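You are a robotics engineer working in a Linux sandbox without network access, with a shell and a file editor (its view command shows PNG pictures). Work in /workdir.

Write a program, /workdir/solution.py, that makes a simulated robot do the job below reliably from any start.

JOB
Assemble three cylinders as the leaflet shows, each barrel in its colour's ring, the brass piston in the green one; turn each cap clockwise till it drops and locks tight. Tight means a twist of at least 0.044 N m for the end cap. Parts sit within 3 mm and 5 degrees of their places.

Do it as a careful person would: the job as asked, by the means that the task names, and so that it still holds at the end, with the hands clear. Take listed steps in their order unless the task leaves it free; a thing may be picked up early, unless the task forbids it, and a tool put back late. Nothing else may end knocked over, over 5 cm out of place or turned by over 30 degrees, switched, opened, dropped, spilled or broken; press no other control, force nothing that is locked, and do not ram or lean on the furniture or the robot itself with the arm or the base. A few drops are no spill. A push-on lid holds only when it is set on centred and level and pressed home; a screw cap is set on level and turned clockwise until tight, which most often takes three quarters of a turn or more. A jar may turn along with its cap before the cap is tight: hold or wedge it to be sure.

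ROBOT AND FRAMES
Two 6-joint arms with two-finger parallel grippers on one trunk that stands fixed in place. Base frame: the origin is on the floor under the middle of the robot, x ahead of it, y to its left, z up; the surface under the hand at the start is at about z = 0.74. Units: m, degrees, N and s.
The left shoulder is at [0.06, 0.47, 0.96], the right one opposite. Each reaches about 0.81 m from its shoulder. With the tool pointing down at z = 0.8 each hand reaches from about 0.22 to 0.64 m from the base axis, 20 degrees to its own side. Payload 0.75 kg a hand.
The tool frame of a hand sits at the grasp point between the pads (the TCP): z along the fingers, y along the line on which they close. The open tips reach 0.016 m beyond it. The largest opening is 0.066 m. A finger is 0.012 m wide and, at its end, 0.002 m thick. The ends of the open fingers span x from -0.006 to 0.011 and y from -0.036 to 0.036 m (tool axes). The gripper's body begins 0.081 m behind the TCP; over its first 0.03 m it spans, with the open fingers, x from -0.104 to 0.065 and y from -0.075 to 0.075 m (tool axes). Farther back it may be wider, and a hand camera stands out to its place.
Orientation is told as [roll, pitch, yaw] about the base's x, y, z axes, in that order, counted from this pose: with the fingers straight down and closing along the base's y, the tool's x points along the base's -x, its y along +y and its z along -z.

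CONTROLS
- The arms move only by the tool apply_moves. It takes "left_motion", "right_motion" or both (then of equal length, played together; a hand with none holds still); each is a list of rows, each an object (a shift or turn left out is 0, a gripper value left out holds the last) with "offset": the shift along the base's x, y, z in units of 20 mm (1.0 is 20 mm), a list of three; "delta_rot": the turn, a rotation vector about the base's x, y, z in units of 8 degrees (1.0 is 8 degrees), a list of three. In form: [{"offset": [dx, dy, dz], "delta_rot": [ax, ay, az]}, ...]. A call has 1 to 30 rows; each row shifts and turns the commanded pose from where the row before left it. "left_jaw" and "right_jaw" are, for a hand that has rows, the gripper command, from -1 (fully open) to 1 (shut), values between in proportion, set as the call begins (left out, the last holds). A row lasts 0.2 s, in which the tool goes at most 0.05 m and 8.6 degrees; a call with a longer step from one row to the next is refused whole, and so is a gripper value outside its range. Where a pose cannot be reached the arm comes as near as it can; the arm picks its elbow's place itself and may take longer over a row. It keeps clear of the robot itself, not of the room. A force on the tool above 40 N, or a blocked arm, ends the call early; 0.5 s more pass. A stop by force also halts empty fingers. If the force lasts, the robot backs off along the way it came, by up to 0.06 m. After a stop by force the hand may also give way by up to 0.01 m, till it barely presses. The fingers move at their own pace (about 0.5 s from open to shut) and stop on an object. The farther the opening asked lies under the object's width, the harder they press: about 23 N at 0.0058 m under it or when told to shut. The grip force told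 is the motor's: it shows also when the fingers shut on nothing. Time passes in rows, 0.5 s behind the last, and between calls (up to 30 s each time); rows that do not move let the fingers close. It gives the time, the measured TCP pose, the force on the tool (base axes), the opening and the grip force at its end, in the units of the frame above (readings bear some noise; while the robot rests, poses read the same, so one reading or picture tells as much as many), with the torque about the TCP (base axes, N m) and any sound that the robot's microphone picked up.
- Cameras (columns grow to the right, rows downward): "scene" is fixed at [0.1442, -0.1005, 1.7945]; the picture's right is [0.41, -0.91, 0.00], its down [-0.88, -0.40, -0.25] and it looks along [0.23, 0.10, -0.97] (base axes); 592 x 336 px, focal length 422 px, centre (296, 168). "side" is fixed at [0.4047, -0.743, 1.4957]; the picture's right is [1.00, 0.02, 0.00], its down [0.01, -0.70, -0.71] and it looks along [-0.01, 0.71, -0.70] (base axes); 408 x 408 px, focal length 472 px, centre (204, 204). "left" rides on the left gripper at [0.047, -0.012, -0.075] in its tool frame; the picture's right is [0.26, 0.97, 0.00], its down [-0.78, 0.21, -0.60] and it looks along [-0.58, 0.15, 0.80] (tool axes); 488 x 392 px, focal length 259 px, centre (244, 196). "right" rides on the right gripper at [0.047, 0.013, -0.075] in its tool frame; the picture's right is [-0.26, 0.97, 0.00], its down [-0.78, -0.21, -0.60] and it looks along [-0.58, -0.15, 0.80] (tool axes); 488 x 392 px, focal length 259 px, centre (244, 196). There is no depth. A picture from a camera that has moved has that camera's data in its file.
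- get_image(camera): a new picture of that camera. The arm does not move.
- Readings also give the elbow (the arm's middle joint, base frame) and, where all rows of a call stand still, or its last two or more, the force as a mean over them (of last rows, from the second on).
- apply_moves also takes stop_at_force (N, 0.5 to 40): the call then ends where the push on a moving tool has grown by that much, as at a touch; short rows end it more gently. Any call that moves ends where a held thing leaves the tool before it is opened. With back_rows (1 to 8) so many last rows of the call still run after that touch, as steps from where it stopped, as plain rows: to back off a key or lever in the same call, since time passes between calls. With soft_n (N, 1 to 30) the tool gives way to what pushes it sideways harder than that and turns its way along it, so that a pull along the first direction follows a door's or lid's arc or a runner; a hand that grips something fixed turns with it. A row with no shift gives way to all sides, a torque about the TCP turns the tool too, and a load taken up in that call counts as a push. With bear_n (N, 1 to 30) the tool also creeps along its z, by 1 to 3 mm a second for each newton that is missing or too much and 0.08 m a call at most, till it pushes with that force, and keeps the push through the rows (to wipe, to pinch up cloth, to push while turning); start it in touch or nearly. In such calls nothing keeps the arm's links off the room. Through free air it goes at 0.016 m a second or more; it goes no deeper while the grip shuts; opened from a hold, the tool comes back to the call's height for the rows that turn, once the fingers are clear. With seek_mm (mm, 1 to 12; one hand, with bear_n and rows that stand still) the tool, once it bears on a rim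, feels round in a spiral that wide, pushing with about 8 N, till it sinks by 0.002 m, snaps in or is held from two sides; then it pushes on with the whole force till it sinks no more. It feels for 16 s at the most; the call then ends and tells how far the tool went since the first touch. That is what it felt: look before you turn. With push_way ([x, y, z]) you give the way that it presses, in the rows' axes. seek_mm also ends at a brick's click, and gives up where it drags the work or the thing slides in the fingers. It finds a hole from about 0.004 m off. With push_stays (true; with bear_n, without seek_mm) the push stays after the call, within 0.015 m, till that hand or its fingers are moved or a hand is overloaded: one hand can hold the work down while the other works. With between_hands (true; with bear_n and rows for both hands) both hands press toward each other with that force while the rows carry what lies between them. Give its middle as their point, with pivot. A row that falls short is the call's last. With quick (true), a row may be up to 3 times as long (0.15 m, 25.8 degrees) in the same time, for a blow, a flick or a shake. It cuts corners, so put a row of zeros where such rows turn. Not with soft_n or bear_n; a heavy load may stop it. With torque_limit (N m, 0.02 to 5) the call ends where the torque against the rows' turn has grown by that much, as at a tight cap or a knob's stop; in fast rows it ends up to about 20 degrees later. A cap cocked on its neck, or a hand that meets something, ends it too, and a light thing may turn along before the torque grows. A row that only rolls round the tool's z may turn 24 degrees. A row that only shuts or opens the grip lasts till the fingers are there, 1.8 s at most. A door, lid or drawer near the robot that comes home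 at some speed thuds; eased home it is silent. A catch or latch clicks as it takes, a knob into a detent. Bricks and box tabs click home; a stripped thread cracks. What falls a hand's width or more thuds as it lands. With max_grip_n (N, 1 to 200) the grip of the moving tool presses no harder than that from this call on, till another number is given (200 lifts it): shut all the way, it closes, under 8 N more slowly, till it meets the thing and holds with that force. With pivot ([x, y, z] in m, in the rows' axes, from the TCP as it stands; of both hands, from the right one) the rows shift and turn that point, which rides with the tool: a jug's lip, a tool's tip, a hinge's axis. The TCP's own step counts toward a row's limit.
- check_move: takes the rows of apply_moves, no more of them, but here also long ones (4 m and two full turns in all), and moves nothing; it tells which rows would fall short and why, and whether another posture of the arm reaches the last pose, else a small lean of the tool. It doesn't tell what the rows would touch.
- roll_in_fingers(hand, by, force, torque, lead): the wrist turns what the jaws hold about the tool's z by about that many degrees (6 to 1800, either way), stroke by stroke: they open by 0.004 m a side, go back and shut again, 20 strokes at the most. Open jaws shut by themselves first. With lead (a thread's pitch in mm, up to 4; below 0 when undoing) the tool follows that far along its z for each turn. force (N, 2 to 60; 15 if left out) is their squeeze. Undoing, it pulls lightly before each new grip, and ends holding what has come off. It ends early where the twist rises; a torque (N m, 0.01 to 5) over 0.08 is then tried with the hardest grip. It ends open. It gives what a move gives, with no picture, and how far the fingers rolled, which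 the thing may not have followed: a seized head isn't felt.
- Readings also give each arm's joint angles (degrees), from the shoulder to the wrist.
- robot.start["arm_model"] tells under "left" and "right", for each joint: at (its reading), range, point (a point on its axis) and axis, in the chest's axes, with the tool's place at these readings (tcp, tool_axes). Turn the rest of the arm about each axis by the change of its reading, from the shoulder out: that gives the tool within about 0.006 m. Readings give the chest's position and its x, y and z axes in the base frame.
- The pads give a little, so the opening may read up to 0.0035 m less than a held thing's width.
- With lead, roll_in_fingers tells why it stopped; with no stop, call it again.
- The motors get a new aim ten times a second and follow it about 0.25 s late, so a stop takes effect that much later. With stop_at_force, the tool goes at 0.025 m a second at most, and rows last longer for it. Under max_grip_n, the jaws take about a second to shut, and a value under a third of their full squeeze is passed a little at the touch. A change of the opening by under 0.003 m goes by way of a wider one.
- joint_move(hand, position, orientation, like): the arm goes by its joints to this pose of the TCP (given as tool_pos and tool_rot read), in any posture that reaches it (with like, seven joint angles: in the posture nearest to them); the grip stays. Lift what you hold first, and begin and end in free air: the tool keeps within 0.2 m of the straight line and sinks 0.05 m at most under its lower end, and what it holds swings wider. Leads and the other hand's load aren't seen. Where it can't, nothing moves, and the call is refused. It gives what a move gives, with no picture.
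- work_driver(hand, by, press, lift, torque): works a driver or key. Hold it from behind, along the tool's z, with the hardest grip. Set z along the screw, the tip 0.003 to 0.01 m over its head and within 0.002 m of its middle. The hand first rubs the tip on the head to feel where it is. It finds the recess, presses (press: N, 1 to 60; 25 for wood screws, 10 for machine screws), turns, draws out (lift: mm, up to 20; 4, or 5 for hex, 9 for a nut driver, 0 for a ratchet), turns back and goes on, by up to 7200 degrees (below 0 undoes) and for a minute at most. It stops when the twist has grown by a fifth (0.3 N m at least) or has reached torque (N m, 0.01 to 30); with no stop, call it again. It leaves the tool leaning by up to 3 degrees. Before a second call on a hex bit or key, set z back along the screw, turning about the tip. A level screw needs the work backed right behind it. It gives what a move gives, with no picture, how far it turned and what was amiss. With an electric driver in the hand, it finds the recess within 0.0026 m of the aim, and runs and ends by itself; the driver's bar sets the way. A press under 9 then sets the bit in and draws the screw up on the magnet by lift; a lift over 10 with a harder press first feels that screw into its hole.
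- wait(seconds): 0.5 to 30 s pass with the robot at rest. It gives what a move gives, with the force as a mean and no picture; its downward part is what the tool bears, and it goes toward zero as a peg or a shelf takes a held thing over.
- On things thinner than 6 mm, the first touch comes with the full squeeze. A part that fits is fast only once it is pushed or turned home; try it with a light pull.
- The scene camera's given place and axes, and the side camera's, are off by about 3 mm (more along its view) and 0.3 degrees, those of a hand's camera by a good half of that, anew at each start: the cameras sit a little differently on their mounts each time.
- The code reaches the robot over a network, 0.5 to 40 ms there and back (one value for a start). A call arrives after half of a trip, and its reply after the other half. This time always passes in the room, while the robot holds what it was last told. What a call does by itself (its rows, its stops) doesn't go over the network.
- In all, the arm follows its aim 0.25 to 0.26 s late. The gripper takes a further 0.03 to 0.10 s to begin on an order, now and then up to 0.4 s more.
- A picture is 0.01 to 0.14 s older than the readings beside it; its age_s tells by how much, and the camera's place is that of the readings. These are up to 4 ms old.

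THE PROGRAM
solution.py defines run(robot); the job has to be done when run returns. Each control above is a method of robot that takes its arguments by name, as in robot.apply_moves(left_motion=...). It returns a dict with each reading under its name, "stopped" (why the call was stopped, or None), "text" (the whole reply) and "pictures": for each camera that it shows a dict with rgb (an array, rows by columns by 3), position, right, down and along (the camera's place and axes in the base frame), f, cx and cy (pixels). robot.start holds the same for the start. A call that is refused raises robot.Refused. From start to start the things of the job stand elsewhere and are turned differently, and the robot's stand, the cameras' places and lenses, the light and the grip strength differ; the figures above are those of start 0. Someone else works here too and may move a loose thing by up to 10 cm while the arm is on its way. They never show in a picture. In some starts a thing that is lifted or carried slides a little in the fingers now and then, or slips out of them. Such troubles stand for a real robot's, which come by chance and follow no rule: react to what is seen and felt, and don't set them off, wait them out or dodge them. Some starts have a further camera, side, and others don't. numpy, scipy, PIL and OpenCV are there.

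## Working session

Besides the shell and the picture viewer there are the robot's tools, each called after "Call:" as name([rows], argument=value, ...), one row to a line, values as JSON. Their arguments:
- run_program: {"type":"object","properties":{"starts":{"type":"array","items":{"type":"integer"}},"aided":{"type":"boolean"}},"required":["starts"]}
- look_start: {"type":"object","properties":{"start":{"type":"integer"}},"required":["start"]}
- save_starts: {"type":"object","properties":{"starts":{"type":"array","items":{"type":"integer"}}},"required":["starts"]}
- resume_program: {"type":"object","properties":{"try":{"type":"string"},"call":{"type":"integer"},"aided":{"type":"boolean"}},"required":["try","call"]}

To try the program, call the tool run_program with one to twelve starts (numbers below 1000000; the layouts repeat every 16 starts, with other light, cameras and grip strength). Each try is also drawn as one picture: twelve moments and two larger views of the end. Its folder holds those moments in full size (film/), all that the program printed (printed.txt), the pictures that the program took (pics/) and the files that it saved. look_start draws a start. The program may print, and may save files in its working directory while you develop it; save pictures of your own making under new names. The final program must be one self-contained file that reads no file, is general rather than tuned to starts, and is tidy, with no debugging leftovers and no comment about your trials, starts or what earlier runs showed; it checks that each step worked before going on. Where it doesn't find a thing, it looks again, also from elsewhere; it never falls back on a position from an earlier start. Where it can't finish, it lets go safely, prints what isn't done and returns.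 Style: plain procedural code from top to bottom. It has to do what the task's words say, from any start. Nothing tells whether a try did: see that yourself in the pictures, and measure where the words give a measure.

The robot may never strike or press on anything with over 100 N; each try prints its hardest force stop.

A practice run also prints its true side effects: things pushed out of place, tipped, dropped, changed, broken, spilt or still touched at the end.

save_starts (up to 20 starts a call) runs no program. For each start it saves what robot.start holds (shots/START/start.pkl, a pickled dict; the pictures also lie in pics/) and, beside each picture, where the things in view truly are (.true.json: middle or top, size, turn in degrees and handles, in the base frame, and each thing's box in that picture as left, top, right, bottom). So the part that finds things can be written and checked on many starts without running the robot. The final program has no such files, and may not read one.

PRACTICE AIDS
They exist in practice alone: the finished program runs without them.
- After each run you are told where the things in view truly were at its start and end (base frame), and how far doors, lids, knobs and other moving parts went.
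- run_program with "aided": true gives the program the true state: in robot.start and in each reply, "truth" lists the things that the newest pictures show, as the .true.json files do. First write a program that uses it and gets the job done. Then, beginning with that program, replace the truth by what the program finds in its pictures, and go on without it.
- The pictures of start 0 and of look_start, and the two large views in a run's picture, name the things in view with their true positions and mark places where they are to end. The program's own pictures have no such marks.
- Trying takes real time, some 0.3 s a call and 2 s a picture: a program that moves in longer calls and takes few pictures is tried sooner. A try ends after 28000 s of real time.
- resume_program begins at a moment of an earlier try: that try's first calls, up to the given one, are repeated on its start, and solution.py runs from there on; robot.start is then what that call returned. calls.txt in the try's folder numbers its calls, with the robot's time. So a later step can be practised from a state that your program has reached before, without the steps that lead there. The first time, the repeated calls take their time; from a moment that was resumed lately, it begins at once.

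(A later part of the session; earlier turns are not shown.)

```bash
cd /workdir && cat lib/c_see.py lib/d_find.py
```

```text
# ---------------------------------------------------------------- shapes

def circle(radius, z, y=0.0, count=None):
    """Points of a level circle, each followed by its tangent."""
    angle = np.linspace(0, 2 * np.pi, count or int(np.clip(radius * 4, 12, 64)), endpoint=False)
    c, s = np.cos(angle), np.sin(angle)
    return np.column_stack([radius * c * MM, (y + radius * s) * MM, np.full_like(c, z * MM), -s, c, 0 * c])


def segment(start, end, count):
    way = np.subtract(end, start)
    points = start + (np.arange(count)[:, None] + 0.5) / count * way
    return np.hstack([points * MM, np.tile(way / length(way), (count, 1))])


def make_shape(edges, tubes=(), walls=()):
    """A shape from millimetres: its edges, the solid tubes (y, outer, inner, bottom, top) that hide
    what lies behind them, and the round walls (radius, bottom, top) whose outlines show."""
    return {"edges": np.vstack(edges), "tubes": np.reshape(tubes, (-1, 5)) * MM, "walls": list(walls)}


def barrel_shape(bore):
    rims = [(20, 0), (20, 25), (12.55, 23.4), (bore, 23.4)]
    return make_shape([circle(*rim) for rim in rims],
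                      [(0, 20, 17.7, 0, 25), (0, 12.55, bore, 0, 23.4), (0, 20, -1, 0, 3)], [(20, 0, 25)])


def piston_shape(disc):
    rims = [(disc, 0), (disc, 4.2), (3.75, 22), (1.5, 22)]
    return make_shape([circle(radius, z, count=int(8 * radius)) for radius, z in rims],
                      [(0, disc, -1, 0, 4.2), (0, 3.75, -1, 0, 22)], [(disc, 0, 4.2), (3.75, 4.2, 22)])


def jig_shape():
    edges, tubes = [], []
    for y in (-81, 0, 81):
        edges += [circle(27.2, 7.8, y), circle(27.2, 0, y), circle(20.7, 6.45, y), circle(20.7, 0, y)]
        tubes += [(y, 27.2, 22.05, -1, 7.8), (y, 27.2, 20.7, -1, 6.45)]
    for side in (-1, 1):
        edges += [segment((40 * side, -126, 0), (40 * side, 126, 0), 50),
                  segment((-40, 126 * side, 0), (40, 126 * side, 0), 16)]
    return make_shape(edges, tubes)


SHAPES = {
    "jig": jig_shape(),
    "yellow barrel": barrel_shape(10.5), "green barrel": barrel_shape(8.5), "white barrel": barrel_shape(10.5),
    "red piston": piston_shape(10), "brass piston": piston_shape(8),
    "spring": make_shape([circle(7.5, 0), circle(7.5, 16)], [(0, 7.7, 6.3, 0, 16)], [(7.5, 0, 16)]),
    "cap": make_shape([circle(20.27, 5), circle(20.27, 8), circle(5, 8)], [(0, 20.27, 5, 5, 8)]),
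}
COIL = np.array([(7 * np.cos(9 * np.pi * t), 7 * np.sin(9 * np.pi * t), 0.8 + 14.4 * t)
                 for t in np.linspace(0, 1, 91)]) * MM
PLATE, STAND = 14 * MM, 20 * MM
RING_PITCH = 81 * MM
RINGS = {"yellow": 1, "green": 0, "white": -1}
# Radius and height of each kind of part.
SIZES = {kind: (shape["tubes"][:, 1].max(), shape["tubes"][:, 4].max()) for kind, shape in SHAPES.items()}
# Half the depth, half the width and the height of the leaflet, which stands like a tent.
LEAFLET = np.array([96.5, 210, 265]) * MM
# One finger in the tool frame, in millimetres, with y counted outward from its pad.
FINGER_EDGES = [((0, 0, 16.6), (5, 0, 16.1), 10), ((-1.3, 0.1, 14.8), (-21, 5.64, -40), 40),
                ((9.9, 4.15, 12), (16.2, 18.8, -20), 30)]
FINGER_CORNERS = np.array([(9.5, 0, 16.3), (-1.2, 0, 16.6), (9.5, 2.6, 16.3), (-1.2, 2.6, 16.6), (-21, 5.6, -40),
                           (18.8, 6, -37), (19.5, 26.6, -37), (-21, 27, -40), (-28, 6, -60), (-28, 30, -60)])
KNUCKLE_CORNERS = np.array([(18.8, 6, -36), (19.5, 27, -36), (27, 5.5, -45), (27, 27, -44), (-28, 6, -60),
                            (-28, 30, -60), (27, 5.5, -62), (27, 30, -62)])


def ring_pose(jig, ring):
    return jig @ frame((0, RINGS[ring] * RING_PITCH, 0))


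def on_finger(points, side, opening):
    return (np.asarray(points) + (0, opening / 2 / MM, 0)) * (1, side, 1)


def outline(shape, eye):
    """The edges of a shape and the outlines of its walls, seen from a place in its own frame."""
    pieces = [shape["edges"]]
    for radius, bottom, top in shape["walls"]:
        if length(eye[:2]) > 1.5 * radius * MM:
            for side in (-1, 1):
                angle = np.arctan2(eye[1], eye[0]) + side * np.arccos(radius * MM / length(eye[:2]))
                x, y = radius * np.cos(angle), radius * np.sin(angle)
                count = int((top - bottom) * length(eye[:2]) / length(eye) / 1.5) + 1
                pieces.append(segment((x, y, bottom), (x, y, top), count))
    return np.vstack(pieces)


def hidden(points, eye, tubes):
    """Which points lie behind one of the tubes, seen from the eye."""
    skin = 0.12 * MM
    ray = eye - points
    rise = np.where(abs(ray[:, 2]) < 1e-9, 1e-9, ray[:, 2])
    a = (ray[:, :2] ** 2).sum(1) + 1e-15
    behind = np.zeros(len(points), bool)
    for y, outer, inner, bottom, top in tubes:
        start = points[:, :2] - (0, y)
        b, c = (start * ray[:, :2]).sum(1), (start ** 2).sum(1)
        enter, leave = np.sort(np.clip((np.array([[bottom + skin], [top - skin]]) - points[:, 2]) / rise, 0, 1), 0)
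        nearest, first, last = (a * t * t + 2 * b * t + c for t in (np.clip(-b / a, enter, leave), enter, leave))
        behind |= (leave > enter) & (nearest < (outer - skin) ** 2) & (np.sqrt(np.maximum(first, last)) > inner + skin)
    return behind


# ---------------------------------------------------------------- pictures

def camera_pose(picture):
    axes = np.column_stack([picture["right"], picture["down"], picture["along"]])
    return frame(picture["position"], Rotation.from_matrix(axes).as_matrix())


def make_view(picture, camera):
    image = cv2.GaussianBlur(picture["rgb"].astype(np.float32), (0, 0), 0.6)
    clear = np.zeros(image.shape[:2], np.float32)
    clear[4:-4, 4:-4] = 1
    return {"image": image, "clear": clear, "camera": camera, "f": picture["f"],
            "middle": np.array([picture["cx"], picture["cy"]]) - 0.5}


def project(view, points):
    local = carry(invert(view["camera"]), points)
    return local[..., :2] / np.maximum(local[..., 2:], 2 * MM) * view["f"] + view["middle"]


def sample(image, pixels):
    """The image's values at pixel places of any array shape; zero outside it."""
    flat = pixels.reshape(-1, 2).astype(np.float32)
    padded = np.vstack([flat, np.zeros((1024 - len(flat) % 1024, 2), np.float32)]).reshape(-1, 1024, 2)
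    values = cv2.remap(image, padded, None, cv2.INTER_LINEAR).reshape((-1,) + image.shape[2:])
    return values[:len(flat)].reshape(pixels.shape[:-1] + image.shape[2:])


def hand_view(arm):
    """A new picture from the hand, with the fingers masked out."""
    picture = arm["robot"].get_image(camera=arm["hand"])["pictures"][arm["hand"]]
    tool = true_pose(arm)
    view = dict(make_view(picture, tool @ arm["mount"]), tool=tool, arm=arm, q=arm["q"], held=arm["held"])
    view.update(call=len(_LOG), opening=arm["opening"])  #D
    for side, corners in itertools.product((-1, 1), (FINGER_CORNERS, KNUCKLE_CORNERS)):
        pixels = project(view, carry(tool, on_finger(corners, side, arm["opening"]) * MM))
        hull = cv2.convexHull(np.round(pixels).astype(np.int32))
        cv2.fillConvexPoly(view["clear"], hull, 0)
        cv2.polylines(view["clear"], [hull], True, 0, 7)
    return view


def visible_edges(view, shape, pose, blockers=()):
    """The outline points that a view should show: in the base frame, in pixels, and their normals."""
    eye = view["camera"][:3, 3]
    edges = outline(shape, carry(invert(pose), eye))
    points = carry(pose, edges[:, :3])
    pixels = project(view, points)
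    along = project(view, carry(pose, edges[:, :3] + 0.1 * MM * edges[:, 3:])) - pixels
    normals = along[:, ::-1] * (1, -1) / (length(along)[:, None] + 1e-12)
    shown = sample(view["clear"], pixels) > 0.99
    for other, place in [(shape, pose), *blockers]:
        shown &= ~hidden(carry(invert(place), points), carry(invert(place), eye), other["tubes"])
    return points[shown], pixels[shown], normals[shown]


def edge_map(view):
    """Strength of the picture's edges, from 0 to 1, times the cosine and sine of their doubled angle."""
    if view.get("edges") is None:
        dx, dy = (cv2.Sobel(view["image"], cv2.CV_32F, *order, scale=1 / 8) for order in ((1, 0), (0, 1)))
        doubled = np.dstack([(dx * dx - dy * dy).sum(2), 2 * (dx * dy).sum(2)])
        strength = np.sqrt(length(doubled))[..., None] + 1e-6
        view["edges"] = (doubled / (strength * (strength + 6))).astype(np.float32)
    return view["edges"]


def edge_match(view, pixels, normals):
    """How well the picture's edges agree with these, from -1 to 1 at each pixel."""
    doubled = np.stack([normals[..., 0] ** 2 - normals[..., 1] ** 2, 2 * normals[..., 0] * normals[..., 1]], -1)
    return (sample(edge_map(view), pixels) * doubled).sum(-1) * sample(view["clear"], pixels)


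def level_shifts(reach, pitch):
    """A grid of level shifts; the reach is one number, or one for x and one for y."""
    counts = (np.broadcast_to(reach, 2) / pitch).astype(int)
    return grid(*[np.arange(-count, count + 1) * pitch for count in counts], [0])


def sweep(view, shape, pose, reach, blockers=()):
    """The pose, shifted on the level by up to reach, at which the shape's outline matches best."""
    points, _, normals = visible_edges(view, shape, pose, blockers)
    shifts = level_shifts(reach, 1.5 * length(pose[:3, 3] - view["camera"][:3, 3]) / view["f"])
    score = edge_match(view, project(view, points + shifts[:, None]), normals).sum(1)
    return frame(shifts[np.argmax(score - length(shifts))]) @ pose


def edges_near(view, pixels, normals, reach):
    """For each pixel, the distance along its normal to the likeliest edge within reach, or nan."""
    steps = np.arange(-reach - 1, reach + 1.01, 0.5)
    line = pixels[:, None] + steps[:, None] * normals[:, None]
    aside = (normals[:, ::-1] * (1, -1))[:, None]
    profile = sum(sample(view["image"], line + k * aside) for k in (-1, 0, 1)) / 3
    slope = length(profile[:, 2:] - profile[:, :-2])
    before, here, after = slope[:, :-2], slope[:, 1:-1], slope[:, 2:]
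    peak = (here > before) & (here >= after) & (here > 4) & (sample(view["clear"], line[:, 2:-2]) > 0.5)
    offsets = steps[2:-2] + 0.25 * (before - after) / np.minimum(before - 2 * here + after, -1e-6)
    merit = peak * here * np.exp(-0.5 * (steps[2:-2] / (0.6 * reach)) ** 2)
    return np.where(peak.any(1), offsets[np.arange(len(pixels)), merit.argmax(1)], np.nan)


def pixel_slopes(view, points, normals, pivot):
    """Movement of each point along its normal in the picture, for a shift and a turn about the pivot."""
    local = carry(invert(view["camera"]), points)
    depth = local[:, 2:]
    way = np.hstack([normals, -(normals * local[:, :2]).sum(1, keepdims=True) / depth]) * view["f"] / depth
    way = way @ view["camera"][:3, :3].T
    return np.hstack([way, np.cross(points - pivot, way)])


def fit_shape(view, shape, pose, spread, blockers=(), reaches=(4, 3, 2, 2)):
    """Fits a pose to the picture's edges; spread tells how far it may shift (mm) and turn (degrees).

    Gives the pose, the share of the outline that was found, and the information matrix of the fit.
    """
    prior = np.diag(1 / (np.array(spread) * np.repeat([MM, DEG], 3)) ** 2)
    total, share, information = np.zeros(6), 0.0, np.zeros((6, 6))
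    for reach in reaches:
        current = nudged(pose, total)
        points, pixels, normals = visible_edges(view, shape, current, blockers)
        if len(points) < 12:
            return pose, 0.0, np.zeros((6, 6))
        offsets = edges_near(view, pixels, normals, reach)
        found = np.isfinite(offsets)
        slopes = pixel_slopes(view, points[found], normals[found], current[:3, 3])
        target = offsets[found] + slopes @ total
        for scale in np.linspace(reach / 2, reach / 5, 6):
            weight = 1 / (1 + ((target - slopes @ total) / scale) ** 2)
            information = slopes.T @ (slopes * weight[:, None])
            total = np.linalg.solve(information + prior, slopes.T @ (weight * target))
        share = np.sum(abs(target - slopes @ total) < 0.7) / len(points)
    return nudged(pose, total), share, information


def darkness(view, size):
    """How much darker each pixel is than its surroundings, for things thinner than size pixels."""
    if size not in view:
        bright = view["image"] @ np.float32([0.15, 0.35, 0.5])
        disc = cv2.getStructuringElement(cv2.MORPH_ELLIPSE, (size, size))
        around = cv2.morphologyEx(bright, cv2.MORPH_CLOSE, disc)
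        view[size] = (around - bright) / (around + 12) * view["clear"]
    return view[size]


def coil_match(view, pose):
    """Correlation between the dark lines in the picture and a spring drawn at this pose."""
    middle = carry(pose, (0, 0, 8 * MM))
    scale = view["f"] * MM / max(carry(invert(view["camera"]), middle)[2], 0.05)
    half = int(14 * scale) + 2
    corner = np.round(project(view, middle)).astype(int) - half
    window = np.s_[corner[1]:corner[1] + 2 * half, corner[0]:corner[0] + 2 * half]
    clear = view["clear"][window] > 0
    if corner.min() < 0 or clear.shape != (2 * half, 2 * half) or clear.mean() < 0.4:
        return 0.0
    drawn = np.zeros((6 * half, 6 * half), np.uint8)
    wire = np.round(((project(view, carry(pose, COIL)) - corner) * 3 + 1) * 16).astype(np.int32)
    cv2.polylines(drawn, [wire], False, 255, max(1, round(3 * scale - 1)), cv2.LINE_AA, 4)
    drawn = cv2.resize(drawn, clear.shape, interpolation=cv2.INTER_AREA).astype(np.float32)
    a, b = cv2.GaussianBlur(drawn, (0, 0), 0.9)[clear], darkness(view, 4 * int(1.5 * scale) + 5)[window][clear]
    return float(np.mean((a - a.mean()) * b) / ((a.std() + 1) * np.hypot(b.std(), 0.02)))


def fit_spring(view, pose, spread, reach):
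    """Fits a spring's pose within reach of a guess; gives the pose and how well it matches."""
    scale = view["f"] * MM / length(pose[:3, 3] - view["camera"][:3, 3])
    shifts = level_shifts(reach, 1.2 * MM / scale)
    guesses = []
    for angle in np.arange(0, 360, 45) * DEG:
        turned = pose @ frame(axes=rot_z(angle))
        dark = sample(darkness(view, 4 * int(1.5 * scale) + 5), project(view, carry(turned, COIL) + shifts[:, None]))
        guesses.append(frame(shifts[np.sqrt(dark).mean(1).argmax()]) @ turned)
    guess = max(guesses, key=lambda p: coil_match(view, p)) @ frame((0, 0, 8 * MM))
    spread = np.r_[np.array(spread) * np.repeat([MM, DEG], 3), 10]

    def placed(x):
        return nudged(guess, x[:6]) @ frame((0, 0, -8 * MM), rot_z(x[6]))

    def merit(x):
        return coil_match(view, placed(x)) - 0.004 * np.sum((x / spread) ** 2)

    ray = guess[:3, 3] - view["camera"][:3, 3]
    moves = np.vstack([np.diag(np.minimum(spread, [0.6 * MM] * 3 + [4 * DEG] * 3 + [25 * DEG])),
                       np.r_[2 * MM * ray / length(ray), np.zeros(4)]])
    best = np.zeros(7)
    for size in (1, 1, 1, 1, 0.5, 0.5, 0.5, 0.25, 0.25):
        for move in moves * size:
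            best = max((best, best + move, best - move), key=merit)
    return placed(best), coil_match(view, placed(best))


def locate(view, kind, pose, reach, spread, blockers=()):
    """A part's pose near a guess, and how sure the match is, from 0 to 1."""
    if kind == "spring":
        return fit_spring(view, pose, spread, reach)
    if "piston" in kind:
        view = dict(view, image=100 * np.dstack([tint(view).real, tint(view).imag]), edges=None)
    return fit_shape(view, SHAPES[kind], sweep(view, SHAPES[kind], pose, reach, blockers), spread, blockers)[:2]


# ---------------------------------------------------------------- calibration

def calibrate_camera(arm):
    """Finds how the camera sits on its mount from the edges of the open fingers."""
    edges = [segment(on_finger(start, side, arm["opening"]), on_finger(end, side, arm["opening"]), count)
             for side in (-1, 1) for start, end, count in FINGER_EDGES]
    picture = arm["robot"].get_image(camera=arm["hand"])["pictures"][arm["hand"]]
    view = make_view(picture, arm["mount"])
    points, _, normals = visible_edges(view, make_shape(edges), frame())
    shifts = grid(*[np.arange(-5, 5.1, 0.5) * MM] * 3)
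    score = edge_match(view, project(view, points[::3] + shifts[:, None]), normals[::3]).sum(1)
    fingers, share, _ = fit_shape(view, make_shape(edges), frame(shifts[score.argmax()]), (2, 2, 2, 0.02, 0.02, 0.02))
    if share > 0.6:
        arm.update({"mount": invert(fingers) @ arm["mount"], "camera known": True})


def learn_errors(arm, view, jig, seen, information):
    """Refits the arm's errors to all its sightings of the jig; the newest count most."""
    tool = jig @ invert(seen) @ view["tool"]
    to_jig = np.eye(6)
    to_jig[:3, 3:] = np.cross(jig[:3, 3] - tool[:3, 3], np.eye(3))
    scatter = np.linalg.inv(to_jig.T @ information @ to_jig + np.eye(6))
    arm["sightings"].append((view["q"], tool, scatter + np.diag(np.repeat([0.7 * MM, 0.25 * DEG], 3) ** 2)))
    for _ in range(2):
        normal, pull = np.diag(ERROR_SPREAD ** -2.0), -arm["errors"] / ERROR_SPREAD ** 2
        for q, pose, spread in arm["sightings"][-40:]:
            joints = jacobian(q + joint_error(arm, q))
            slopes = np.hstack([joints, -joints * jacobian(q)[2], np.eye(6)[:, :3]])
            weighted = slopes.T @ np.linalg.inv(spread)
            normal += weighted @ slopes
            pull += weighted @ step_between(true_pose(arm, q), pose)
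        arm["errors"] = arm["errors"] + np.linalg.solve(normal, pull)


# ---------------------------------------------------------------- finding things

CELL = 2 * MM
FIELD = np.stack(np.meshgrid(np.arange(0.14, 0.86, CELL), np.arange(-0.56, 0.56, CELL), [TABLE], indexing="ij"),
                 -1)[:, :, 0]
# Hue in degrees, narrowness, and the saturation at which a colour counts fully.
COLOURS = {"red": (-7, 2, 0.5), "cap": (51, 3, 0.4), "brass": (65, 1.2, 0.15), "yellow": (83, 2.5, 0.3),
           "green": (154, 1.5, 0.3), "mat": (-139, 1, 0.12)}


def tint(view):
    """Each pixel's colour regardless of its brightness, as a complex number."""
    if "tint" not in view:
        r, g, b = np.log(view["image"] + 8).transpose(2, 0, 1)
        view["tint"] = r - g + 1j * (g - b)
    return view["tint"]


def colour_map(view, colour):
    """How much each pixel looks like the colour, from 0 to 1."""
    if colour not in view:
        if colour == "white":
            value = np.minimum((0.22 - abs(tint(view))) / 0.08, (view["image"][..., 1] - 100) / 40)
        else:
            hue, narrowness, full = COLOURS[colour]
            turned = tint(view) * np.complex64(np.exp(-1j * hue * DEG))
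            value = (turned.real - narrowness * abs(turned.imag)) / full
        view[colour] = np.clip(value, 0, 1) * view["clear"]
    return view[colour]


def zone_kernel(*zones):
    """A filter for maps of the field that adds up the means of round zones (weight, inner, outer radius)."""
    half = int(max(zone[2] for zone in zones) / CELL) + 1
    radius = np.hypot(*np.mgrid[-half:half + 1, -half:half + 1]) * CELL
    masks = [(weight, (radius >= inner) & (radius < outer)) for weight, inner, outer in zones]
    return sum(weight * mask / mask.sum() for weight, mask in masks)


def find_jig(view):
    """The jig's pose, from a green and a yellow ring one pitch apart, or None."""
    pixels = project(view, FIELD + (0, 0, PLATE + 7 * MM))
    kernel = zone_kernel((1, 20 * MM, 28 * MM), (-1, 0, 15 * MM), (-1, 32 * MM, 36 * MM))
    green, yellow = (cv2.filter2D(np.sqrt(sample(colour_map(view, colour), pixels)), -1, kernel).ravel()
                     for colour in ("green", "yellow"))
    places = FIELD.reshape(-1, 3) + (0, 0, PLATE)
    middle = places[green.argmax()]
    yellow *= abs(length(places - middle) - RING_PITCH) < 8 * MM
    if green.max() < 0.25 or yellow.max() < 0.15:
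        return None
    return frame(middle, rot_z(bearing(places[yellow.argmax()] - middle) - np.pi / 2))


def find_leaflet(views, jig):
    """The leaflet's pose, as that of the white sheet that stands out best against the mat."""
    depth, width, height = LEAFLET
    slope = np.array([[depth, 0, height] / np.hypot(depth, height), [0, 1, 0]])
    best = np.array([jig[0, 3] + 0.3, jig[1, 3], 0])
    for pitch, count in ((16 * MM, 12), (6 * MM, 4), (3 * MM, 3)):
        border = [np.vstack([grid([inset], np.linspace(-0.95, 0.95, 16) * width),
                             grid(np.linspace(0.02, 0.15, 8), [inset - width, width - inset])]) @ slope - (depth, 0, 0)
                  for inset in (pitch + 2 * MM, -pitch - 2 * MM)]
        steps = np.arange(-count, count + 1) * pitch
        places = grid(best[0] + steps, best[1] + steps, [TABLE])
        turns = best[2] + steps / width * 0.7
        score = np.zeros((len(turns), len(places)))
        for view, (i, turn) in itertools.product(views, enumerate(turns)):
            contrast = colour_map(view, "white") - colour_map(view, "mat")
            inside, outside = (sample(contrast, project(view, points @ rot_z(turn).T + places[:, None])).sum(1)
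                               for points in border)
            score[i] += inside - outside
        i, j = np.unravel_index(score.argmax(), score.shape)
        best = np.r_[places[j, :2], turns[i]]
    return frame((*best[:2], TABLE), rot_z(best[2]))


def cover(view, mask, points, border=1):
    """Blanks in a mask of the picture all that lies among these points."""
    hull = cv2.convexHull(np.round(np.clip(project(view, points), -20000, 20000)).astype(np.int32))
    cv2.fillConvexPoly(mask, hull, 0)
    cv2.polylines(mask, [hull], True, 0, border)


def likeness(view, kind):
    """How much each pixel looks like a part of this kind, from 0 to 1."""
    size = 4 * int(2 * view["f"] * MM / (view["camera"][2, 3] - TABLE)) + 7
    if kind == "spring":
        others = sum(colour_map(view, colour) for colour in ("red", "cap", "brass", "green", "white"))
        lit = cv2.morphologyEx(view["image"][..., 2], cv2.MORPH_CLOSE, np.ones((size, size))) > 65
        return np.clip(4 * darkness(view, size) - 0.15, 0, 1) * lit * np.clip(1 - cv2.blur(others, (size, size)), 0.3, 1)
    if kind == "white barrel":
        white = cv2.morphologyEx(colour_map(view, "white"), cv2.MORPH_CLOSE, np.ones((size, size)))
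        return white * np.clip(8 * darkness(view, size), 0, 1.5)
    return colour_map(view, kind.split()[0])


def ground(world, kind, place):
    """The height at which a part would stand here."""
    if np.all(abs(carry(invert(world["jig"]), place)[:2]) < (0.04, 0.126)):
        return TABLE + PLATE
    on_stand = any(length(pose[:2, 3] - place[:2]) < 25 * MM for pose in world["stand"])
    return TABLE + STAND * (on_stand if world["stand"] else kind == "cap")


def colour_fits(view, kind, pose):
    """Whether the part's top has its colour, and the colour ends round it."""
    if kind == "spring":
        return True
    radius, height = np.array(SIZES[kind]) / MM
    face = circle(radius - 2, 4.2) if "piston" in kind else circle(18.8, height)
    points = carry(pose, face[:, :3])
    inside = sample(colour_map(view, kind.split()[0]), project(view, points)).sum()
    return inside > 0.45 * sample(view["clear"], project(view, points)).sum()


def spot_parts(world, view, kind):
    """The loose parts of one kind that a view seems to show."""
    radius, height = SIZES[kind]
    marks = likeness(view, kind).astype(np.float32)
    cover(view, marks, carry(world["leaflet"], LEAFLET * [(x, y, 1 - abs(x)) for x in (-1, 0, 1) for y in (-1, 1)]))
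    for part in world["fitted"]:
        cover(view, marks, carry(part["pose"], SHAPES[part["kind"]]["edges"][:, :3]), 3)
    middle = FIELD + (0, 0, STAND / 2 * (kind == "cap") + height * (0.3 if "piston" in kind else 0.6))
    kernel = zone_kernel((1, 0, radius), (-1.5, radius + 7 * MM, radius + 13 * MM))
    response = cv2.filter2D(sample(marks, project(view, middle)), -1, kernel)
    eye = view["camera"][:3, 3]
    response *= (length(FIELD - world["jig"][:3, 3]) < 0.46) & (length(FIELD - eye) < 1.6 * (eye[2] - TABLE))
    peaks = (response > 0.2) & (response == cv2.dilate(response, np.ones((15, 15))))
    parts = []
    for place in middle[peaks][np.argsort(-response[peaks])][:7]:
        guess = frame((*place[:2], ground(world, kind, place)))
        pose, score = locate(view, kind, guess, (12 if kind == "cap" else 5) * MM, (4, 4, depth_spread(kind), 0.5, 0.5, 0.1))
        if colour_fits(view, kind, pose):
            parts.append({"kind": kind, "pose": pose, "score": score, "range": length(place - eye)})
            parts[-1]["resp"] = response[tuple(np.round((place[:2] - FIELD[0, 0, :2]) / CELL).astype(int))]  #D
    return parts
```

```bash
cd /workdir && cat lib/e_plan.py lib/f_survey.py; cat dev/devwrap.py; cat dev/sm.py dev/d.sh dev/ed.py build.py
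```

```text
# ---------------------------------------------------------------- planning

YAWS = np.arange(0, 360, 10) * DEG
TILTS = np.array([-40, -34, -27, -20, -10, 0, 10, 20, 30, 40]) * DEG
SIGHT = np.array([-0.44, 0, 0.9])
HOPELESS = 60.0
BODY = np.vstack([grid([-104, -62], np.linspace(-75, 75, 5), [-95, -140]),
                  grid([-20, 22, 65], np.linspace(-75, 75, 5), [-81]), grid([38, 60], [-24, 0, 24], [-68]),
                  grid([-40, 40], [-40, 40], [-160, -230])]) * MM
FINGER = np.vstack([tip + np.linspace(0, 1, 9)[:, None] ** 1.6 * np.subtract(root, tip) for tip, root in [
    ((-1.2, 0, 16.6), (-21, 5.6, -40)), ((-1.2, 2.6, 16.6), (-21, 27, -40)), ((4, 2.6, 16.5), (0, 27, -40)),
    ((10, 2.6, 16.4), (20, 27, -40)), ((10, 0, 16.4), (20, 6, -40))]])
# An obstacle is an upright box with rounded corners: x, y, yaw, half length, half width, radius, top.
ROBOT_STAND = (-0.33, 0, 0, 0.5, 1, 0, TABLE + 0.09)


def box(pose, half_length, half_width, radius, height):
    return (*pose[:2, 3], bearing(pose[:, 0]), half_length, half_width, radius, pose[2, 3] + height)


def obstacles(world, but=None):
    """All that stands on the table, but for the parts at one place."""
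    boxes = [ROBOT_STAND]
    if world["jig"] is not None:
        boxes += [box(world["jig"], 0.04, 0.126, 0, 0)]
        boxes += [box(ring_pose(world["jig"], ring), 0, 0, 27.2 * MM, 7.8 * MM) for ring in RINGS]
    if world["leaflet"] is not None:
        boxes += [box(world["leaflet"], LEAFLET[0] * (1 - level), LEAFLET[1], 0, LEAFLET[2] * (level + 0.1))
                  for level in np.arange(0, 1, 0.1)]
    boxes += [box(pose, 0, 0, 30 * MM, 0) for pose in world["stand"]]
    for part in world["loose"] + world["fitted"]:
        if but is None or length(part["pose"][:2, 3] - but[:2]) > 6 * MM:
            size = SIZES[part["kind"]]
            boxes += [box(part["pose"], 0, 0, size[0], size[1])]
    return np.array(boxes)


def gap(points, boxes):
    """The least distance between the points and the boxes; below zero if a point is inside one."""
    x, y, yaw, half_length, half_width, radius, top = boxes.T
    dx, dy = points[:, :1] - x, points[:, 1:2] - y
    a = abs(dx * np.cos(yaw) + dy * np.sin(yaw)) - half_length
    b = abs(dy * np.cos(yaw) - dx * np.sin(yaw)) - half_width
    beside = np.hypot(np.maximum(a, 0), np.maximum(b, 0)) + np.minimum(np.maximum(a, b), 0) - radius
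    return np.maximum(beside, points[:, 2:] - top).min()


def finger_gap(pose, opening, boxes):
    return gap(carry(pose, np.vstack([on_finger(FINGER, side, opening) for side in (-1, 1)]) * MM), boxes)


def body_gap(pose, boxes):
    points = carry(pose, BODY)
    return min(gap(points, boxes), points[:, 2].min() - TABLE - 8 * MM)


def hand_pose(place, yaw, tilt, back=0.0):
    """The pose that pinches at the place, or stands back from it along the camera's line of sight.

    The fingers close on the level; with a tilt below zero the camera is on the upper side.
    """
    axes = rot_z(yaw) @ rot_y(np.pi - tilt)
    return frame(place - axes @ (PINCH + back * SIGHT), axes)


def strain(arm, pose, opening, boxes):
    """How awkward a pose is: a stretched arm, a straight wrist, joints near their ends, little room."""
    q = joints_for(arm, pose)
    spare = np.minimum(q - JOINT_LOW, JOINT_HIGH - q) / DEG
    if spare.min() < 0:
        return HOPELESS
    lacks = np.r_[(np.array([10, 6, 25, 30, 18, 12]) - spare) / (5, 3, 12, 20, 9, 6),
                  (7 - finger_gap(pose, opening, boxes) / MM) / 2, (20 - body_gap(pose, boxes) / MM) / 4]
    return min(np.sum(np.maximum(lacks, 0) ** 2) + 0.2 * q[3] ** 2, HOPELESS)


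def detour(arm, pose):
    return 0.15 * abs(inverse(arm["hand"], pose) - arm["q"]).max() + 0.3 * arm["parked"]


def route(arm, goal, boxes):
    """Joints that lead up, across and down to the goal, as low as is clear of the obstacles."""
    start = true_pose(arm, arm["aim"])
    margin = 0.015 if arm["held"] is None else 0.03
    best_room, best_path = -1.0, None
    for height, inward in sorted(grid([0.07, 0.09, 0.12, 0.17, 0.32], [0, 0.06, 0.12]), key=sum):
        ends = [raised(pose, max(TABLE + height - pose[2, 3], 0)) for pose in (start, goal)]
        first, last = (joints_for(arm, pose) for pose in ends)
        poses = []
        for t in np.linspace(0, 1, len(poses_between(arm["hand"], first, last)) + 2):
            pose = true_pose(arm, first + t * (last - first))
            pose[:3, 3] -= inward * np.sin(np.pi * t) * outward(arm, pose[:3, 3])[:, 0]
            pose[2, 3] = (1 - t) * ends[0][2, 3] + t * ends[1][2, 3]
            poses.append(pose)
        path = np.array([joints_for(arm, pose) for pose in poses])
        room = min(min(finger_gap(pose, arm["opening"], boxes) - margin, body_gap(pose, boxes) - 0.02)
                   for pose in poses[1:-1])
        room -= max(np.max(JOINT_LOW - path), np.max(path - JOINT_HIGH), 3 * DEG) - 3 * DEG
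        if room > best_room:
            best_room, best_path = room, path
        if room >= 0:
            break
    return best_path


def travel(world, arm, goal, opening=None):
    """Takes the hand to a pose in free air, with the other arm out of the way."""
    for other in world["arms"]:
        if other is not arm:
            park(world, other)
    arm["parked"] = False
    follow_route(world, arm, goal, opening)


def follow_route(world, arm, goal, opening=None):
    across = route(arm, goal, obstacles(world))
    up = line(arm, true_pose(arm, arm["aim"]), true_pose(arm, across[0]), 0.02)
    down = line(arm, true_pose(arm, across[-1]), goal, 0.015)
    drive(arm, [*up, *across, *down], **({} if opening is None else jaw_order(arm, opening)))


def park(world, arm):
    if not arm["parked"]:
        follow_route(world, arm, hand_pose(np.array([0.36, 0.44 * SIDES[arm["hand"]], TABLE + 0.29]), 0, 0))
        arm["parked"] = True


def viewpoint(world, arms, place, back, yaws=YAWS[::2], tilts=TILTS, best_tilt=-27 * DEG):
    """The arm and the pose that suit best for a look at the place."""
    boxes = obstacles(world)
    options = []
    for arm, yaw, tilt in itertools.product(arms, yaws, tilts):
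        pose = hand_pose(place, yaw, tilt, back)
        cost = strain(arm, pose, FULL_OPENING, boxes) + detour(arm, pose) + 3 * abs(tilt - best_tilt)
        options.append((cost, arm, pose))
    cost, arm, pose = min(options, key=lambda option: option[0])
    return (arm, pose) if cost < HOPELESS / 3 else (None, None)


# ---------------------------------------------------------------- looking round

# Places on the left arm's side that are looked at from high up; the right arm's are their mirror images.
OVERVIEW = [(0.42, 0), (0.31, 0.26), (0.6, 0.29)]
# Looks at the jig from unlike postures: shift along it, distance, yaw from the shoulder's bearing, tilt.
PROBES = [(0.04, 0.13, -140, -35), (0.06, 0.06, 155, -25), (0.04, 0.07, 50, 25), (0.06, 0.1, -10, 10)]


def blockers_in(world, view):
    """The fitted parts and the part in the hand, as shapes and poses."""
    parts = [(SHAPES[part["kind"]], part["pose"]) for part in world["fitted"] if part["kind"] != "spring"]
    if view["held"] is not None:
        parts.append((SHAPES[view["held"]["kind"]], view["tool"] @ view["held"]["pose"]))
    return parts


def reckon_camera(view):
    """Places a hand view anew, by what is now known of its arm's errors."""
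    view["tool"] = true_pose(view["arm"], view["q"])
    view["camera"] = view["tool"] @ view["arm"]["mount"]


def sight_jig(world, view):
    """Gives the jig's pose as a hand view shows it, or None, and learns the arm's errors from it."""
    reckon_camera(view)
    arm, blockers = view["arm"], blockers_in(world, view)
    rough = len(arm["sightings"]) < 5
    guess = find_jig(view) if rough else None
    if guess is None and arm["sightings"]:
        guess = world["jig"]
    if guess is None or len(visible_edges(view, SHAPES["jig"], guess, blockers)[0]) < (300 if rough else 120):
        return None
    guess = sweep(view, SHAPES["jig"], guess, 8 * MM if rough else 4 * MM, blockers)
    spread, reaches = ((20, 20, 20, 5, 5, 5), (6, 4, 3, 2, 2)) if rough else ((4, 4, 4, 1.5, 1.5, 1.5), (3, 3, 2, 2))
    seen, share, information = fit_shape(view, SHAPES["jig"], guess, spread, blockers, reaches)
    dbg("    jig", arm["hand"], share, step_between(world["jig"], seen) / np.repeat([MM, DEG], 3))  #D
    if share < 0.55:
        return None
    learn_errors(arm, view, world["jig"], seen, information)
    seen = invert(view["tool"]) @ seen
    reckon_camera(view)
    return view["tool"] @ seen


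def look(world, arm):
    view = hand_view(arm)
    view["jig"] = sight_jig(world, view)
    return view


def look_at(world, arms, place, back, **choice):
    """Goes to look at a place with one of these arms; gives the view, or None if the place is out of reach."""
    arm, pose = viewpoint(world, arms, np.array(place), back, **choice)
    if arm is None:
        return None
    travel(world, arm, pose, FULL_OPENING)
    if not arm["camera known"]:
        calibrate_camera(arm)
    return hand_view(arm) if world["jig"] is None else look(world, arm)


def scene_view(world):
    """A new picture from the fixed camera. Until the jig is found, it is looked for in that."""
    picture = world["robot"].get_image(camera="scene")["pictures"]["scene"]
    view = make_view(picture, camera_pose(picture))
    view["call"] = len(_LOG)  #D
    guess = find_jig(view) if world["jig"] is None else None
    if guess is not None:
        jig, share, _ = fit_shape(view, SHAPES["jig"], guess, (5, 5, 0.1, 0.01, 0.01, 3), reaches=(3, 2, 2))
        dbg("scene jig", share, jig[:3, 3] / MM, bearing(jig[:, 0]) / DEG)  #D
        world["jig"] = jig
    return view


def note_parts(world, view):
    """Adds what a view shows to the list of loose parts; of two that overlap, the surer one stays."""
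    for kind in sorted({kind for kind, _ in steps_left(world)}):
        for part in spot_parts(world, view, kind):
            rivals = [other for other in world["loose"] if length(other["pose"][:2, 3] - part["pose"][:2, 3])
                      < max(SIZES[kind][0] + SIZES[other["kind"]][0] - 4 * MM, 18 * MM * (other["kind"] == kind))]
            if part["score"] > 0.42 and all(part["score"] - other["score"]
                                            > (part["range"] - other["range"]) * (other["kind"] == kind)
                                            for other in rivals):
                forget(world, *rivals)
                world["loose"].append(part)


def forget(world, *parts):
    for group in ("loose", "fitted"):
        world[group] = [other for other in world[group] if not any(other is part for part in parts)]


def survey(world):
    """Finds the jig, the leaflet, the mat and the parts, and learns the errors of both arms."""
    for arm in world["arms"]:
        hold_here(arm)
        park(world, arm)
    scene, views = scene_view(world), []
    for arm, (x, y) in itertools.product(world["arms"], OVERVIEW):
        views.append(look_at(world, [arm], (x, y * SIDES[arm["hand"]], TABLE), 0.29))
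        if world["jig"] is None:
            scene_view(world)
    views = [view for view in views if view]
    if world["jig"] is None:
        guesses = [guess for guess in map(find_jig, views) if guess is not None]
        if not guesses:
            raise RuntimeError("the jig is nowhere to be seen")
        world["jig"] = nudged(guesses[0], np.median([step_between(guesses[0], guess) for guess in guesses], 0))
    for view in views:
        sight_jig(world, view)
    world["leaflet"] = find_leaflet([scene, *views], world["jig"])
    for arm, (shift, back, yaw, tilt) in itertools.product(world["arms"][::-1], PROBES):
        side = SIDES[arm["hand"]]
        place = world["jig"][:3, 3] + (0, shift * side, 0)
        yaws = bearing(place - SHOULDER[arm["hand"]]) + side * (yaw + np.arange(-20, 21, 10)) * DEG
        views.append(look_at(world, [arm], place, back, yaws=yaws, best_tilt=tilt * DEG))
    for view in filter(None, views):
        reckon_camera(view)
        note("survey", view=slim(view))  #D
        note_parts(world, view)
        world["mat"] |= sample(colour_map(view, "mat"), project(view, FIELD)) > 0.6
    world["stand"] = [part["pose"] for part in world["loose"] if part["kind"] == "cap"]
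    note("mat", mat=world["mat"], jig=world["jig"], leaflet=world["leaflet"])  #D
    show_parts(world)  #D


def search(world, kind):
    """Looks for a part: first round the place where one was lost, then all over the table."""
    jig = world["jig"][:3, 3]
    places = list(grid([jig[0] - 0.14, jig[0] + 0.12], jig[1] + np.linspace(-0.36, 0.36, 5), [TABLE]))
    places.sort(key=lambda place: length(place - world["lost at"]))
    for place in [(*world["lost at"][:2], TABLE), *places]:
        view = look_at(world, world["arms"], place, 0.2)
        if view:
            note("search", view=slim(view), at=np.array(place))  #D
            note_parts(world, view)
        if any(part["kind"] == kind for part in world["loose"]):
            return
    raise RuntimeError(f"no {kind} is to be seen")


def depth_spread(kind):
    """How far a fit may move a part along the line of sight; the distance of a small part hardly shows."""
    return 1.0 if SIZES[kind][0] > 15 * MM else 0.05


def examine(view, part, reach):
    """Refits a loose part's pose to a close view; tells whether it is there."""
    kind = part["kind"]
    pose, score = locate(view, kind, part["pose"], reach, (5, 5, depth_spread(kind), 0.5, 0.5, 0.01))
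    leaning, better = locate(view, kind, pose, 2 * MM, (5, 5, depth_spread(kind), 12, 12, 0.01))
    if better > score + 0.1:
        pose, score = leaning, better
    dbg("  examine", kind, score, step_between(part["pose"], pose)[:3] / MM, "lean", lean(pose) / DEG, tru(pose, kind))  #D
    note("examine", view=slim(view), fits=[(kind, pose)])  #D
    part.update(pose=pose, score=score, range=0.0)
    return score > 0.5 and colour_fits(view, kind, pose)


def turned_to_gap(view, barrel):
    """A barrel's pose with its x axis through one of the three dark gaps between its ledges."""
    points = circle(16.5, 25, count=72)[:, :3]
    pixels = project(view, carry(barrel, points))
    shown = sample(view["clear"], pixels) > 0.99
    angle, light = bearing(points.T)[shown], np.log(sample(view["image"], pixels).sum(1) + 20)[shown]
    waves = np.column_stack([wave(k * angle) for k in (3, 1, 0) for wave in (np.cos, np.sin)])
    third = np.linalg.lstsq(waves, light, rcond=None)[0][:2]
    return barrel @ frame(axes=rot_z(bearing(-third) / 3))


def turned_to_lug(view, cap):
    """A cap's pose with its x axis through one of the three lugs that show under its rim from the side."""
    points = circle(16.5, 0.3, count=120)[:, :3]
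    eye = carry(invert(cap), view["camera"][:3, 3])
    pixels = project(view, carry(cap, points))
    angle = bearing(points.T)
    shown = (np.cos(angle - bearing(eye)) > 0.3) & (sample(view["clear"], pixels) > 0.99)
    shown &= ~hidden(points, eye, np.array([(0, 20.6, -1, 5, 8)]) * MM)
    orange = sample(view["image"], pixels)[shown] @ (1, 0, -1)
    turns = np.arange(0, 120, 2) * DEG
    lugs = np.cos(3 * (angle[shown] - turns[:, None])) > np.cos(33 * DEG)
    return cap @ frame(axes=rot_z(turns[np.argmax(lugs @ (orange - np.percentile(orange, 70)))]))


# ================================================================ development only
import pickle as _pk, time as _time, traceback as _tb
np.set_printoptions(precision=2, suppress=True, linewidth=200)
_LOG = []
_NOTES = []
_TRUTH = {}
_OUT = []


def dbg(*a):
    _OUT.append(f"[{len(_LOG)}] " + " ".join(f"{x:.2f}" if isinstance(x, (float, np.floating)) else str(x) for x in a))


def note(tag, **k):
    _NOTES.append(dict(k, tag=tag, call=len(_LOG)))


def slim(view):
    return {k: view[k] for k in ("camera", "tool", "q", "f", "middle", "call", "opening") if k in view}


_NAMES = {"yellow barrel": "wide-bore barrel", "white barrel": "wide-bore barrel", "green barrel": "narrow-bore barrel", "red piston": "large piston",
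          "brass piston": "small piston", "spring": "coil spring", "cap": "end cap"}


def _near(pose, kind):
    c = [t for t in _TRUTH["last"] or [] if t["name"] == _NAMES[kind]]
    return min(c, key=lambda t: length(np.array(t["centre"]) - pose[:3, 3])) if c else None


def tru(pose, kind):
    t = _near(pose, kind)
    return "" if t is None else "T<%s %d,%d,%d y%d t%d>" % (kind.split()[-1], *np.round(np.array(t["centre"]) * 1000), t["yaw"], t["tilt"])


def phase_error(pose, kind, offset):
    t = _near(pose, kind)
    return None if t is None else (bearing(pose[:, 0]) / DEG - t["yaw"] - offset + 60) % 120 - 60


def show_parts(world):
    dbg("PARTS", " | ".join("%s %d,%d %.2f" % (p["kind"], *(p["pose"][:2, 3] * 1000), p["score"]) for p in sorted(world["loose"], key=lambda p: p["kind"])))


class _Proxy:
    def __init__(s, r):
        s._r = r; s.start = r.start; s.Refused = r.Refused
        s._old = []
        if "REPLAY" in globals():
            import glob, os
            d = "/workdir/runs/" + REPLAY[0]; D = _pk.load(open(d + "/log.pkl", "rb")); s.start = D["start"]; s._old = D["log"][:REPLAY[1]]
            F = sorted((f for f in glob.glob(d + "/pics/*.png") if "/000_" not in f), key=lambda f: int(os.path.basename(f).split("_")[0]))
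            for l in D["log"][::-1]:
                if l[0] == "get_image" and not isinstance(l[2], str):
                    for p in l[2]["pictures"].values():
                        if "file" not in p: p["file"] = F.pop()
        _TRUTH["last"] = s.start.get("truth")

    def __getattr__(s, n):
        f = getattr(s._r, n)

        def g(**k):
            try:
                if len(_LOG) < len(s._old):
                    m, _, r = s._old[len(_LOG)]; assert m == n, ("replay differs", len(_LOG), m, n)
                    if isinstance(r, str): raise s.Refused(r)
                    for p in r["pictures"].values(): p["rgb"] = cv2.imread(p["file"])[:, :, ::-1].copy()
                else: r = f(**k)
            except s._r.Refused as e:
                _LOG.append((n, k, str(e))); dbg("REFUSED", n, e); raise
            c = dict(r)
            c["pictures"] = {a: {x: y for x, y in p.items() if x != "rgb"} for a, p in (r.get("pictures") or {}).items()}
            _LOG.append((n, k, c))
            if r.get("truth"): _TRUTH["last"] = r["truth"]
            if r.get("stopped"): dbg("STOPPED", r["stopped"])
            if r.get("sound"): dbg("SOUND", r["sound"])
            return r
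        return g


_run = run


def run(robot):
    t = _time.time()
    try:
        robot = _Proxy(robot); _run(robot)
    except Exception:
        dbg(_tb.format_exc()); print(_tb.format_exc()[-600:])
    finally:
        _pk.dump(dict(start=robot.start, log=_LOG, notes=_NOTES), open("log.pkl", "wb"))
        open("dbg.txt", "w").write("\n".join(_OUT) + "\n")
        print("calls", len(_LOG), "real", round(_time.time() - t), "cpu", round(_time.process_time()))
from L import *
import re
# compact summary of runs: sm.py 029
for d in sorted(glob.glob('/workdir/runs/%s*'%sys.argv[1]),key=lambda d:int(d.split('start')[1])):
    out=[]
    for l in open(d+'/dbg.txt'):
        c=l.split(']')[0][1:]; w=l.split()
        if ' STEP ' in l: out.append('| %s %s%s'%(c,w[-2][0].upper(),w[-1][0]))
        elif ' plan ' in l: out.append(re.search('left|right',l).group()[0])
        elif 'set down' in l: out.append('relay')
        elif '  lower' in l: z=float(re.findall(r'\[([^\]]*)\]',l)[1].split()[2]); out.append('+' if z<=0 else '-%.0f'%z)
        elif 'TROUBLE' in l: out.append('!!%s{%s}'%(c,re.sub(r'stopped in row \d+ ','',l.split('TROUBLE ')[1].strip())[:48]))
        elif 'LOCKED' in l:
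            m=re.findall(r',(\d+) y(-?\d+) t(\d+)',l); out.append('L(%s,%d)'%(m[0][0],(int(m[0][1])-int(m[1][1]))%120) if len(m)==2 else 'L')
        elif 'Traceback' in l: out.append('CRASH')
        elif 'unsettled' in l: out.append('u')
        elif 'NOTE' in l: out.append('<%s>'%l.split('NOTE ')[1].strip())
    print(d.split('/')[-1],' '.join(out))
#!/bin/bash
# d.sh run from to [grep -v pattern]
awk -v a=$2 -v b=$3 '{n=substr($1,2,length($1)-2)+0; if(n>=a&&n<=b)print}' /workdir/runs/$1/dbg.txt | grep -Ev "${4:-    jig}" | sed -E 's/  */ /g; s/([0-9]\.[0-9])[0-9]([] ])/\1\2/g; s/\[ /[/g' | cut -c1-${W:-150}
def sub(f,a,b,n=1):
    f=f if '/' in f else __import__('glob').glob(f'/workdir/lib/{f}*.py')[0]
    s=open(f).read(); assert s.count(a)>=1,('missing',a[:70]); assert n!=1 or s.count(a)==1,('many',a[:70]); open(f,'w').write(s.replace(a,b))
def func(f,name,new):
    import re
    f=__import__('glob').glob(f'/workdir/lib/{f}*.py')[0]; s=open(f).read()
    m=re.search(r'^def %s\(.*?(?=\n\n\n|\Z)'%name,s,re.S|re.M); assert m,name
    e=m.end(); t=new.strip('\n')
    s=s[:m.start()]+t+(s[e:] or '\n') if t else s[:m.start()-3]+(s[e:] or '\n')
    open(f,'w').write(s)
import sys,glob,re
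# build.py [exp/file.py | dev | final] [out]
mode=sys.argv[1]; out=sys.argv[2] if len(sys.argv)>2 else 'solution.py'
src=''.join(open(f).read() for f in sorted(glob.glob('/workdir/lib/*.py')))
if mode=='final': src=''.join(l for l in src.splitlines(True) if not l.rstrip().endswith('#D'))
else:
    if mode!='dev': src+='\n\n'+open(mode).read()
    src+=open('/workdir/dev/devwrap.py').read()
compile(src,out,'exec'); open(out,'w').write(src)
```

```bash
cd /workdir && ls runs | tail -8; cat dev/L.py; cat dev/tr.py; cat dev/show.py | head -40
```

```text
027_start0
028_start0
028_start2
028_start5
029_start0
029_start2
029_start5
029_start7
import glob,pickle,sys,os
exec(''.join(open(f).read() for f in sorted(glob.glob('/workdir/lib/*.py'))))
np.set_printoptions(precision=2,suppress=True,linewidth=220)
U=np.repeat([MM,DEG],3)
def dbg(*a): print(*[f"{x:.2f}" if isinstance(x,(float,np.floating)) else x for x in a])
def note(*a,**k): pass
def slim(v): return None
def rundir(r): return r if os.path.isdir(r) else glob.glob(f'/workdir/runs/{r}')[0]
def load(r): return pickle.load(open(rundir(r)+'/log.pkl','rb'))
_PF={}
def picfile(r,call):
    if r not in _PF:
        F=sorted((f for f in glob.glob(rundir(r)+'/pics/*.png') if '/000_' not in f),key=lambda f:int(os.path.basename(f).split('_')[0]))
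        _PF[r]=dict(zip([i+1 for i,l in enumerate(load(r)['log']) if l[0]=='get_image'][::-1],F[::-1]))
    return _PF[r][call]
def rgb(r,call): return cv2.imread(picfile(r,call))[:,:,::-1].copy()
def mask_fingers(view,opening):
    for side, corners in itertools.product((-1, 1), (FINGER_CORNERS, KNUCKLE_CORNERS)):
        pixels = project(view, carry(view['tool'], on_finger(corners, side, opening) * MM))
        hull = cv2.convexHull(np.round(pixels).astype(np.int32))
        cv2.fillConvexPoly(view["clear"], hull, 0); cv2.polylines(view["clear"], [hull], True, 0, 7)
def noteview(r,n):
    s=n['view']; im=rgb(r,s.get('call',n['call'])); v=make_view(dict(rgb=im,f=s['f'],cx=s['middle'][0]+.5,cy=s['middle'][1]+.5),s['camera']); v.update(s,rgb=im)
    if 'tool' in s: mask_fingers(v,s.get('opening',n.get('opening')))
    return v
def trace(D,h):
    out=[];P=None
    for i,(n,k,r) in enumerate(D['log']):
        if isinstance(r,str): continue
        if n=='joint_move' and k['hand']==h: P=frame(k['position'],Rotation.from_euler('xyz',k['orientation'],degrees=True).as_matrix()@rot_y(np.pi)); path=[inverse(h,P)]
        elif n=='apply_moves' and h+'_motion' in k and P is not None:
            path=[]
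            for w in k[h+'_motion']:
                P=nudged(P,np.r_[np.round(np.array(w.get('offset',[0,0,0]))*.02,4),np.round(np.array(w.get('delta_rot',[0,0,0]))*8,2)*DEG]); path.append(inverse(h,P))
        else: continue
        a={'hand':h}; take_readings(a,r); out.append(dict(i=i+1,path=np.array(path),c=path[-1],q=a['q'],r=r,k=k,tau=jacobian(a['q']).T@np.r_[r[h+'_force'],r[h+'_torque']]))
    return out
def crop(v,centre,half,size=300,pts=(),text='',gamma=1):
    u=project(v,np.asarray(centre)); s=size/2/half
    M=np.array([[s,0,size/2-s*u[0]],[0,s,size/2-s*u[1]]])
    im=cv2.warpAffine((255*(v.get('rgb',v['image'])[:,:,::-1]/255.)**gamma).astype(np.uint8),M,(size,size),flags=cv2.INTER_CUBIC)
    for P,col in zip(pts,[(255,0,255),(255,255,0),(0,255,255),(0,0,255)]):
        for p in P@M[:,:2].T+M[:,2]: cv2.circle(im,(int(p[0]*16),int(p[1]*16)),12,col,-1,cv2.LINE_AA,4)
    cv2.putText(im,text,(3,13),0,.42,(0,255,255),1); return im
def sheet(ims,cols,out='/workdir/v/a.png'):
    ims=list(ims)+[ims[0]*0]*(-len(ims)%cols); cv2.imwrite(out,np.vstack([np.hstack(ims[i:i+cols]) for i in range(0,len(ims),cols)]))
def truth_parts(D,call):
    """kind -> list of true things, as last seen up to this call"""
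    out=[]
    for t in D['log'][call-1][2].get('truth',[]):
        k={'wide-bore barrel':'yellow barrel','narrow-bore barrel':'green barrel','large piston':'red piston','small piston':'brass piston','coil spring':'spring','end cap':'cap'}.get(t['name'])
        if k: out.append((k,np.array(t['centre'])-(0,0,SIZES[k][1]/2),t))
    return out
def all_truth(D,name):
    return [t for l in D['log'] if not isinstance(l[2],str) for t in l[2].get('truth',[]) if t['name']==name]
from L import *
r,h,a,b=sys.argv[1],sys.argv[2],int(sys.argv[3]),int(sys.argv[4])
T=trace(load(r),h)
f=lambda v:' '.join('%5.2f'%x for x in v)
for p,t in zip(T,T[1:]):
    if a<=t['i']<=b: print(t['i'],'%2d'%len(t['path']),'dc',f((t['c']-p['c'])[:5]/DEG),'| dq',f((t['q']-p['q'])[:5]/DEG),'| e',f((t['c']-t['q'])[:5]/DEG),'| Fz %.1f'%t['r'][h+'_force'][2])
from L import *
# show.py run [from to] [half] [tags]
r=sys.argv[1]; lo,hi=(int(sys.argv[2]),int(sys.argv[3])) if len(sys.argv)>3 else (0,1e9); half=int(sys.argv[4]) if len(sys.argv)>4 else 80; tags=sys.argv[5:]
by={}
for n in load(r)['notes']:
    if 'view' in n and lo<=n['view']['call']<=hi and (not tags or n['tag'] in tags): by.setdefault(n['view']['call'],[]).append(n)
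ims=[]
for c,ns in by.items():
    v=noteview(r,ns[0]); F=[f for n in ns for f in n.get('fits',[])]
    at=ns[0].get('at'); at=carry(F[0][1],(0,0,.01)) if at is None else at
    pts=[project(v,carry(p,COIL[::2])) if k=='spring' else visible_edges(v,SHAPES[k],p,[(SHAPES[j],q) for j,q in F if j!=k])[1][::2] for k,p in F]
    ims.append(crop(v,at,half,int(os.environ.get('S',250)),pts if not os.environ.get('RAW') else [],f"{c} {ns[0]['tag']}",gamma=.75))
print(len(ims)); sheet(ims[:36],min(6,len(ims)))
```

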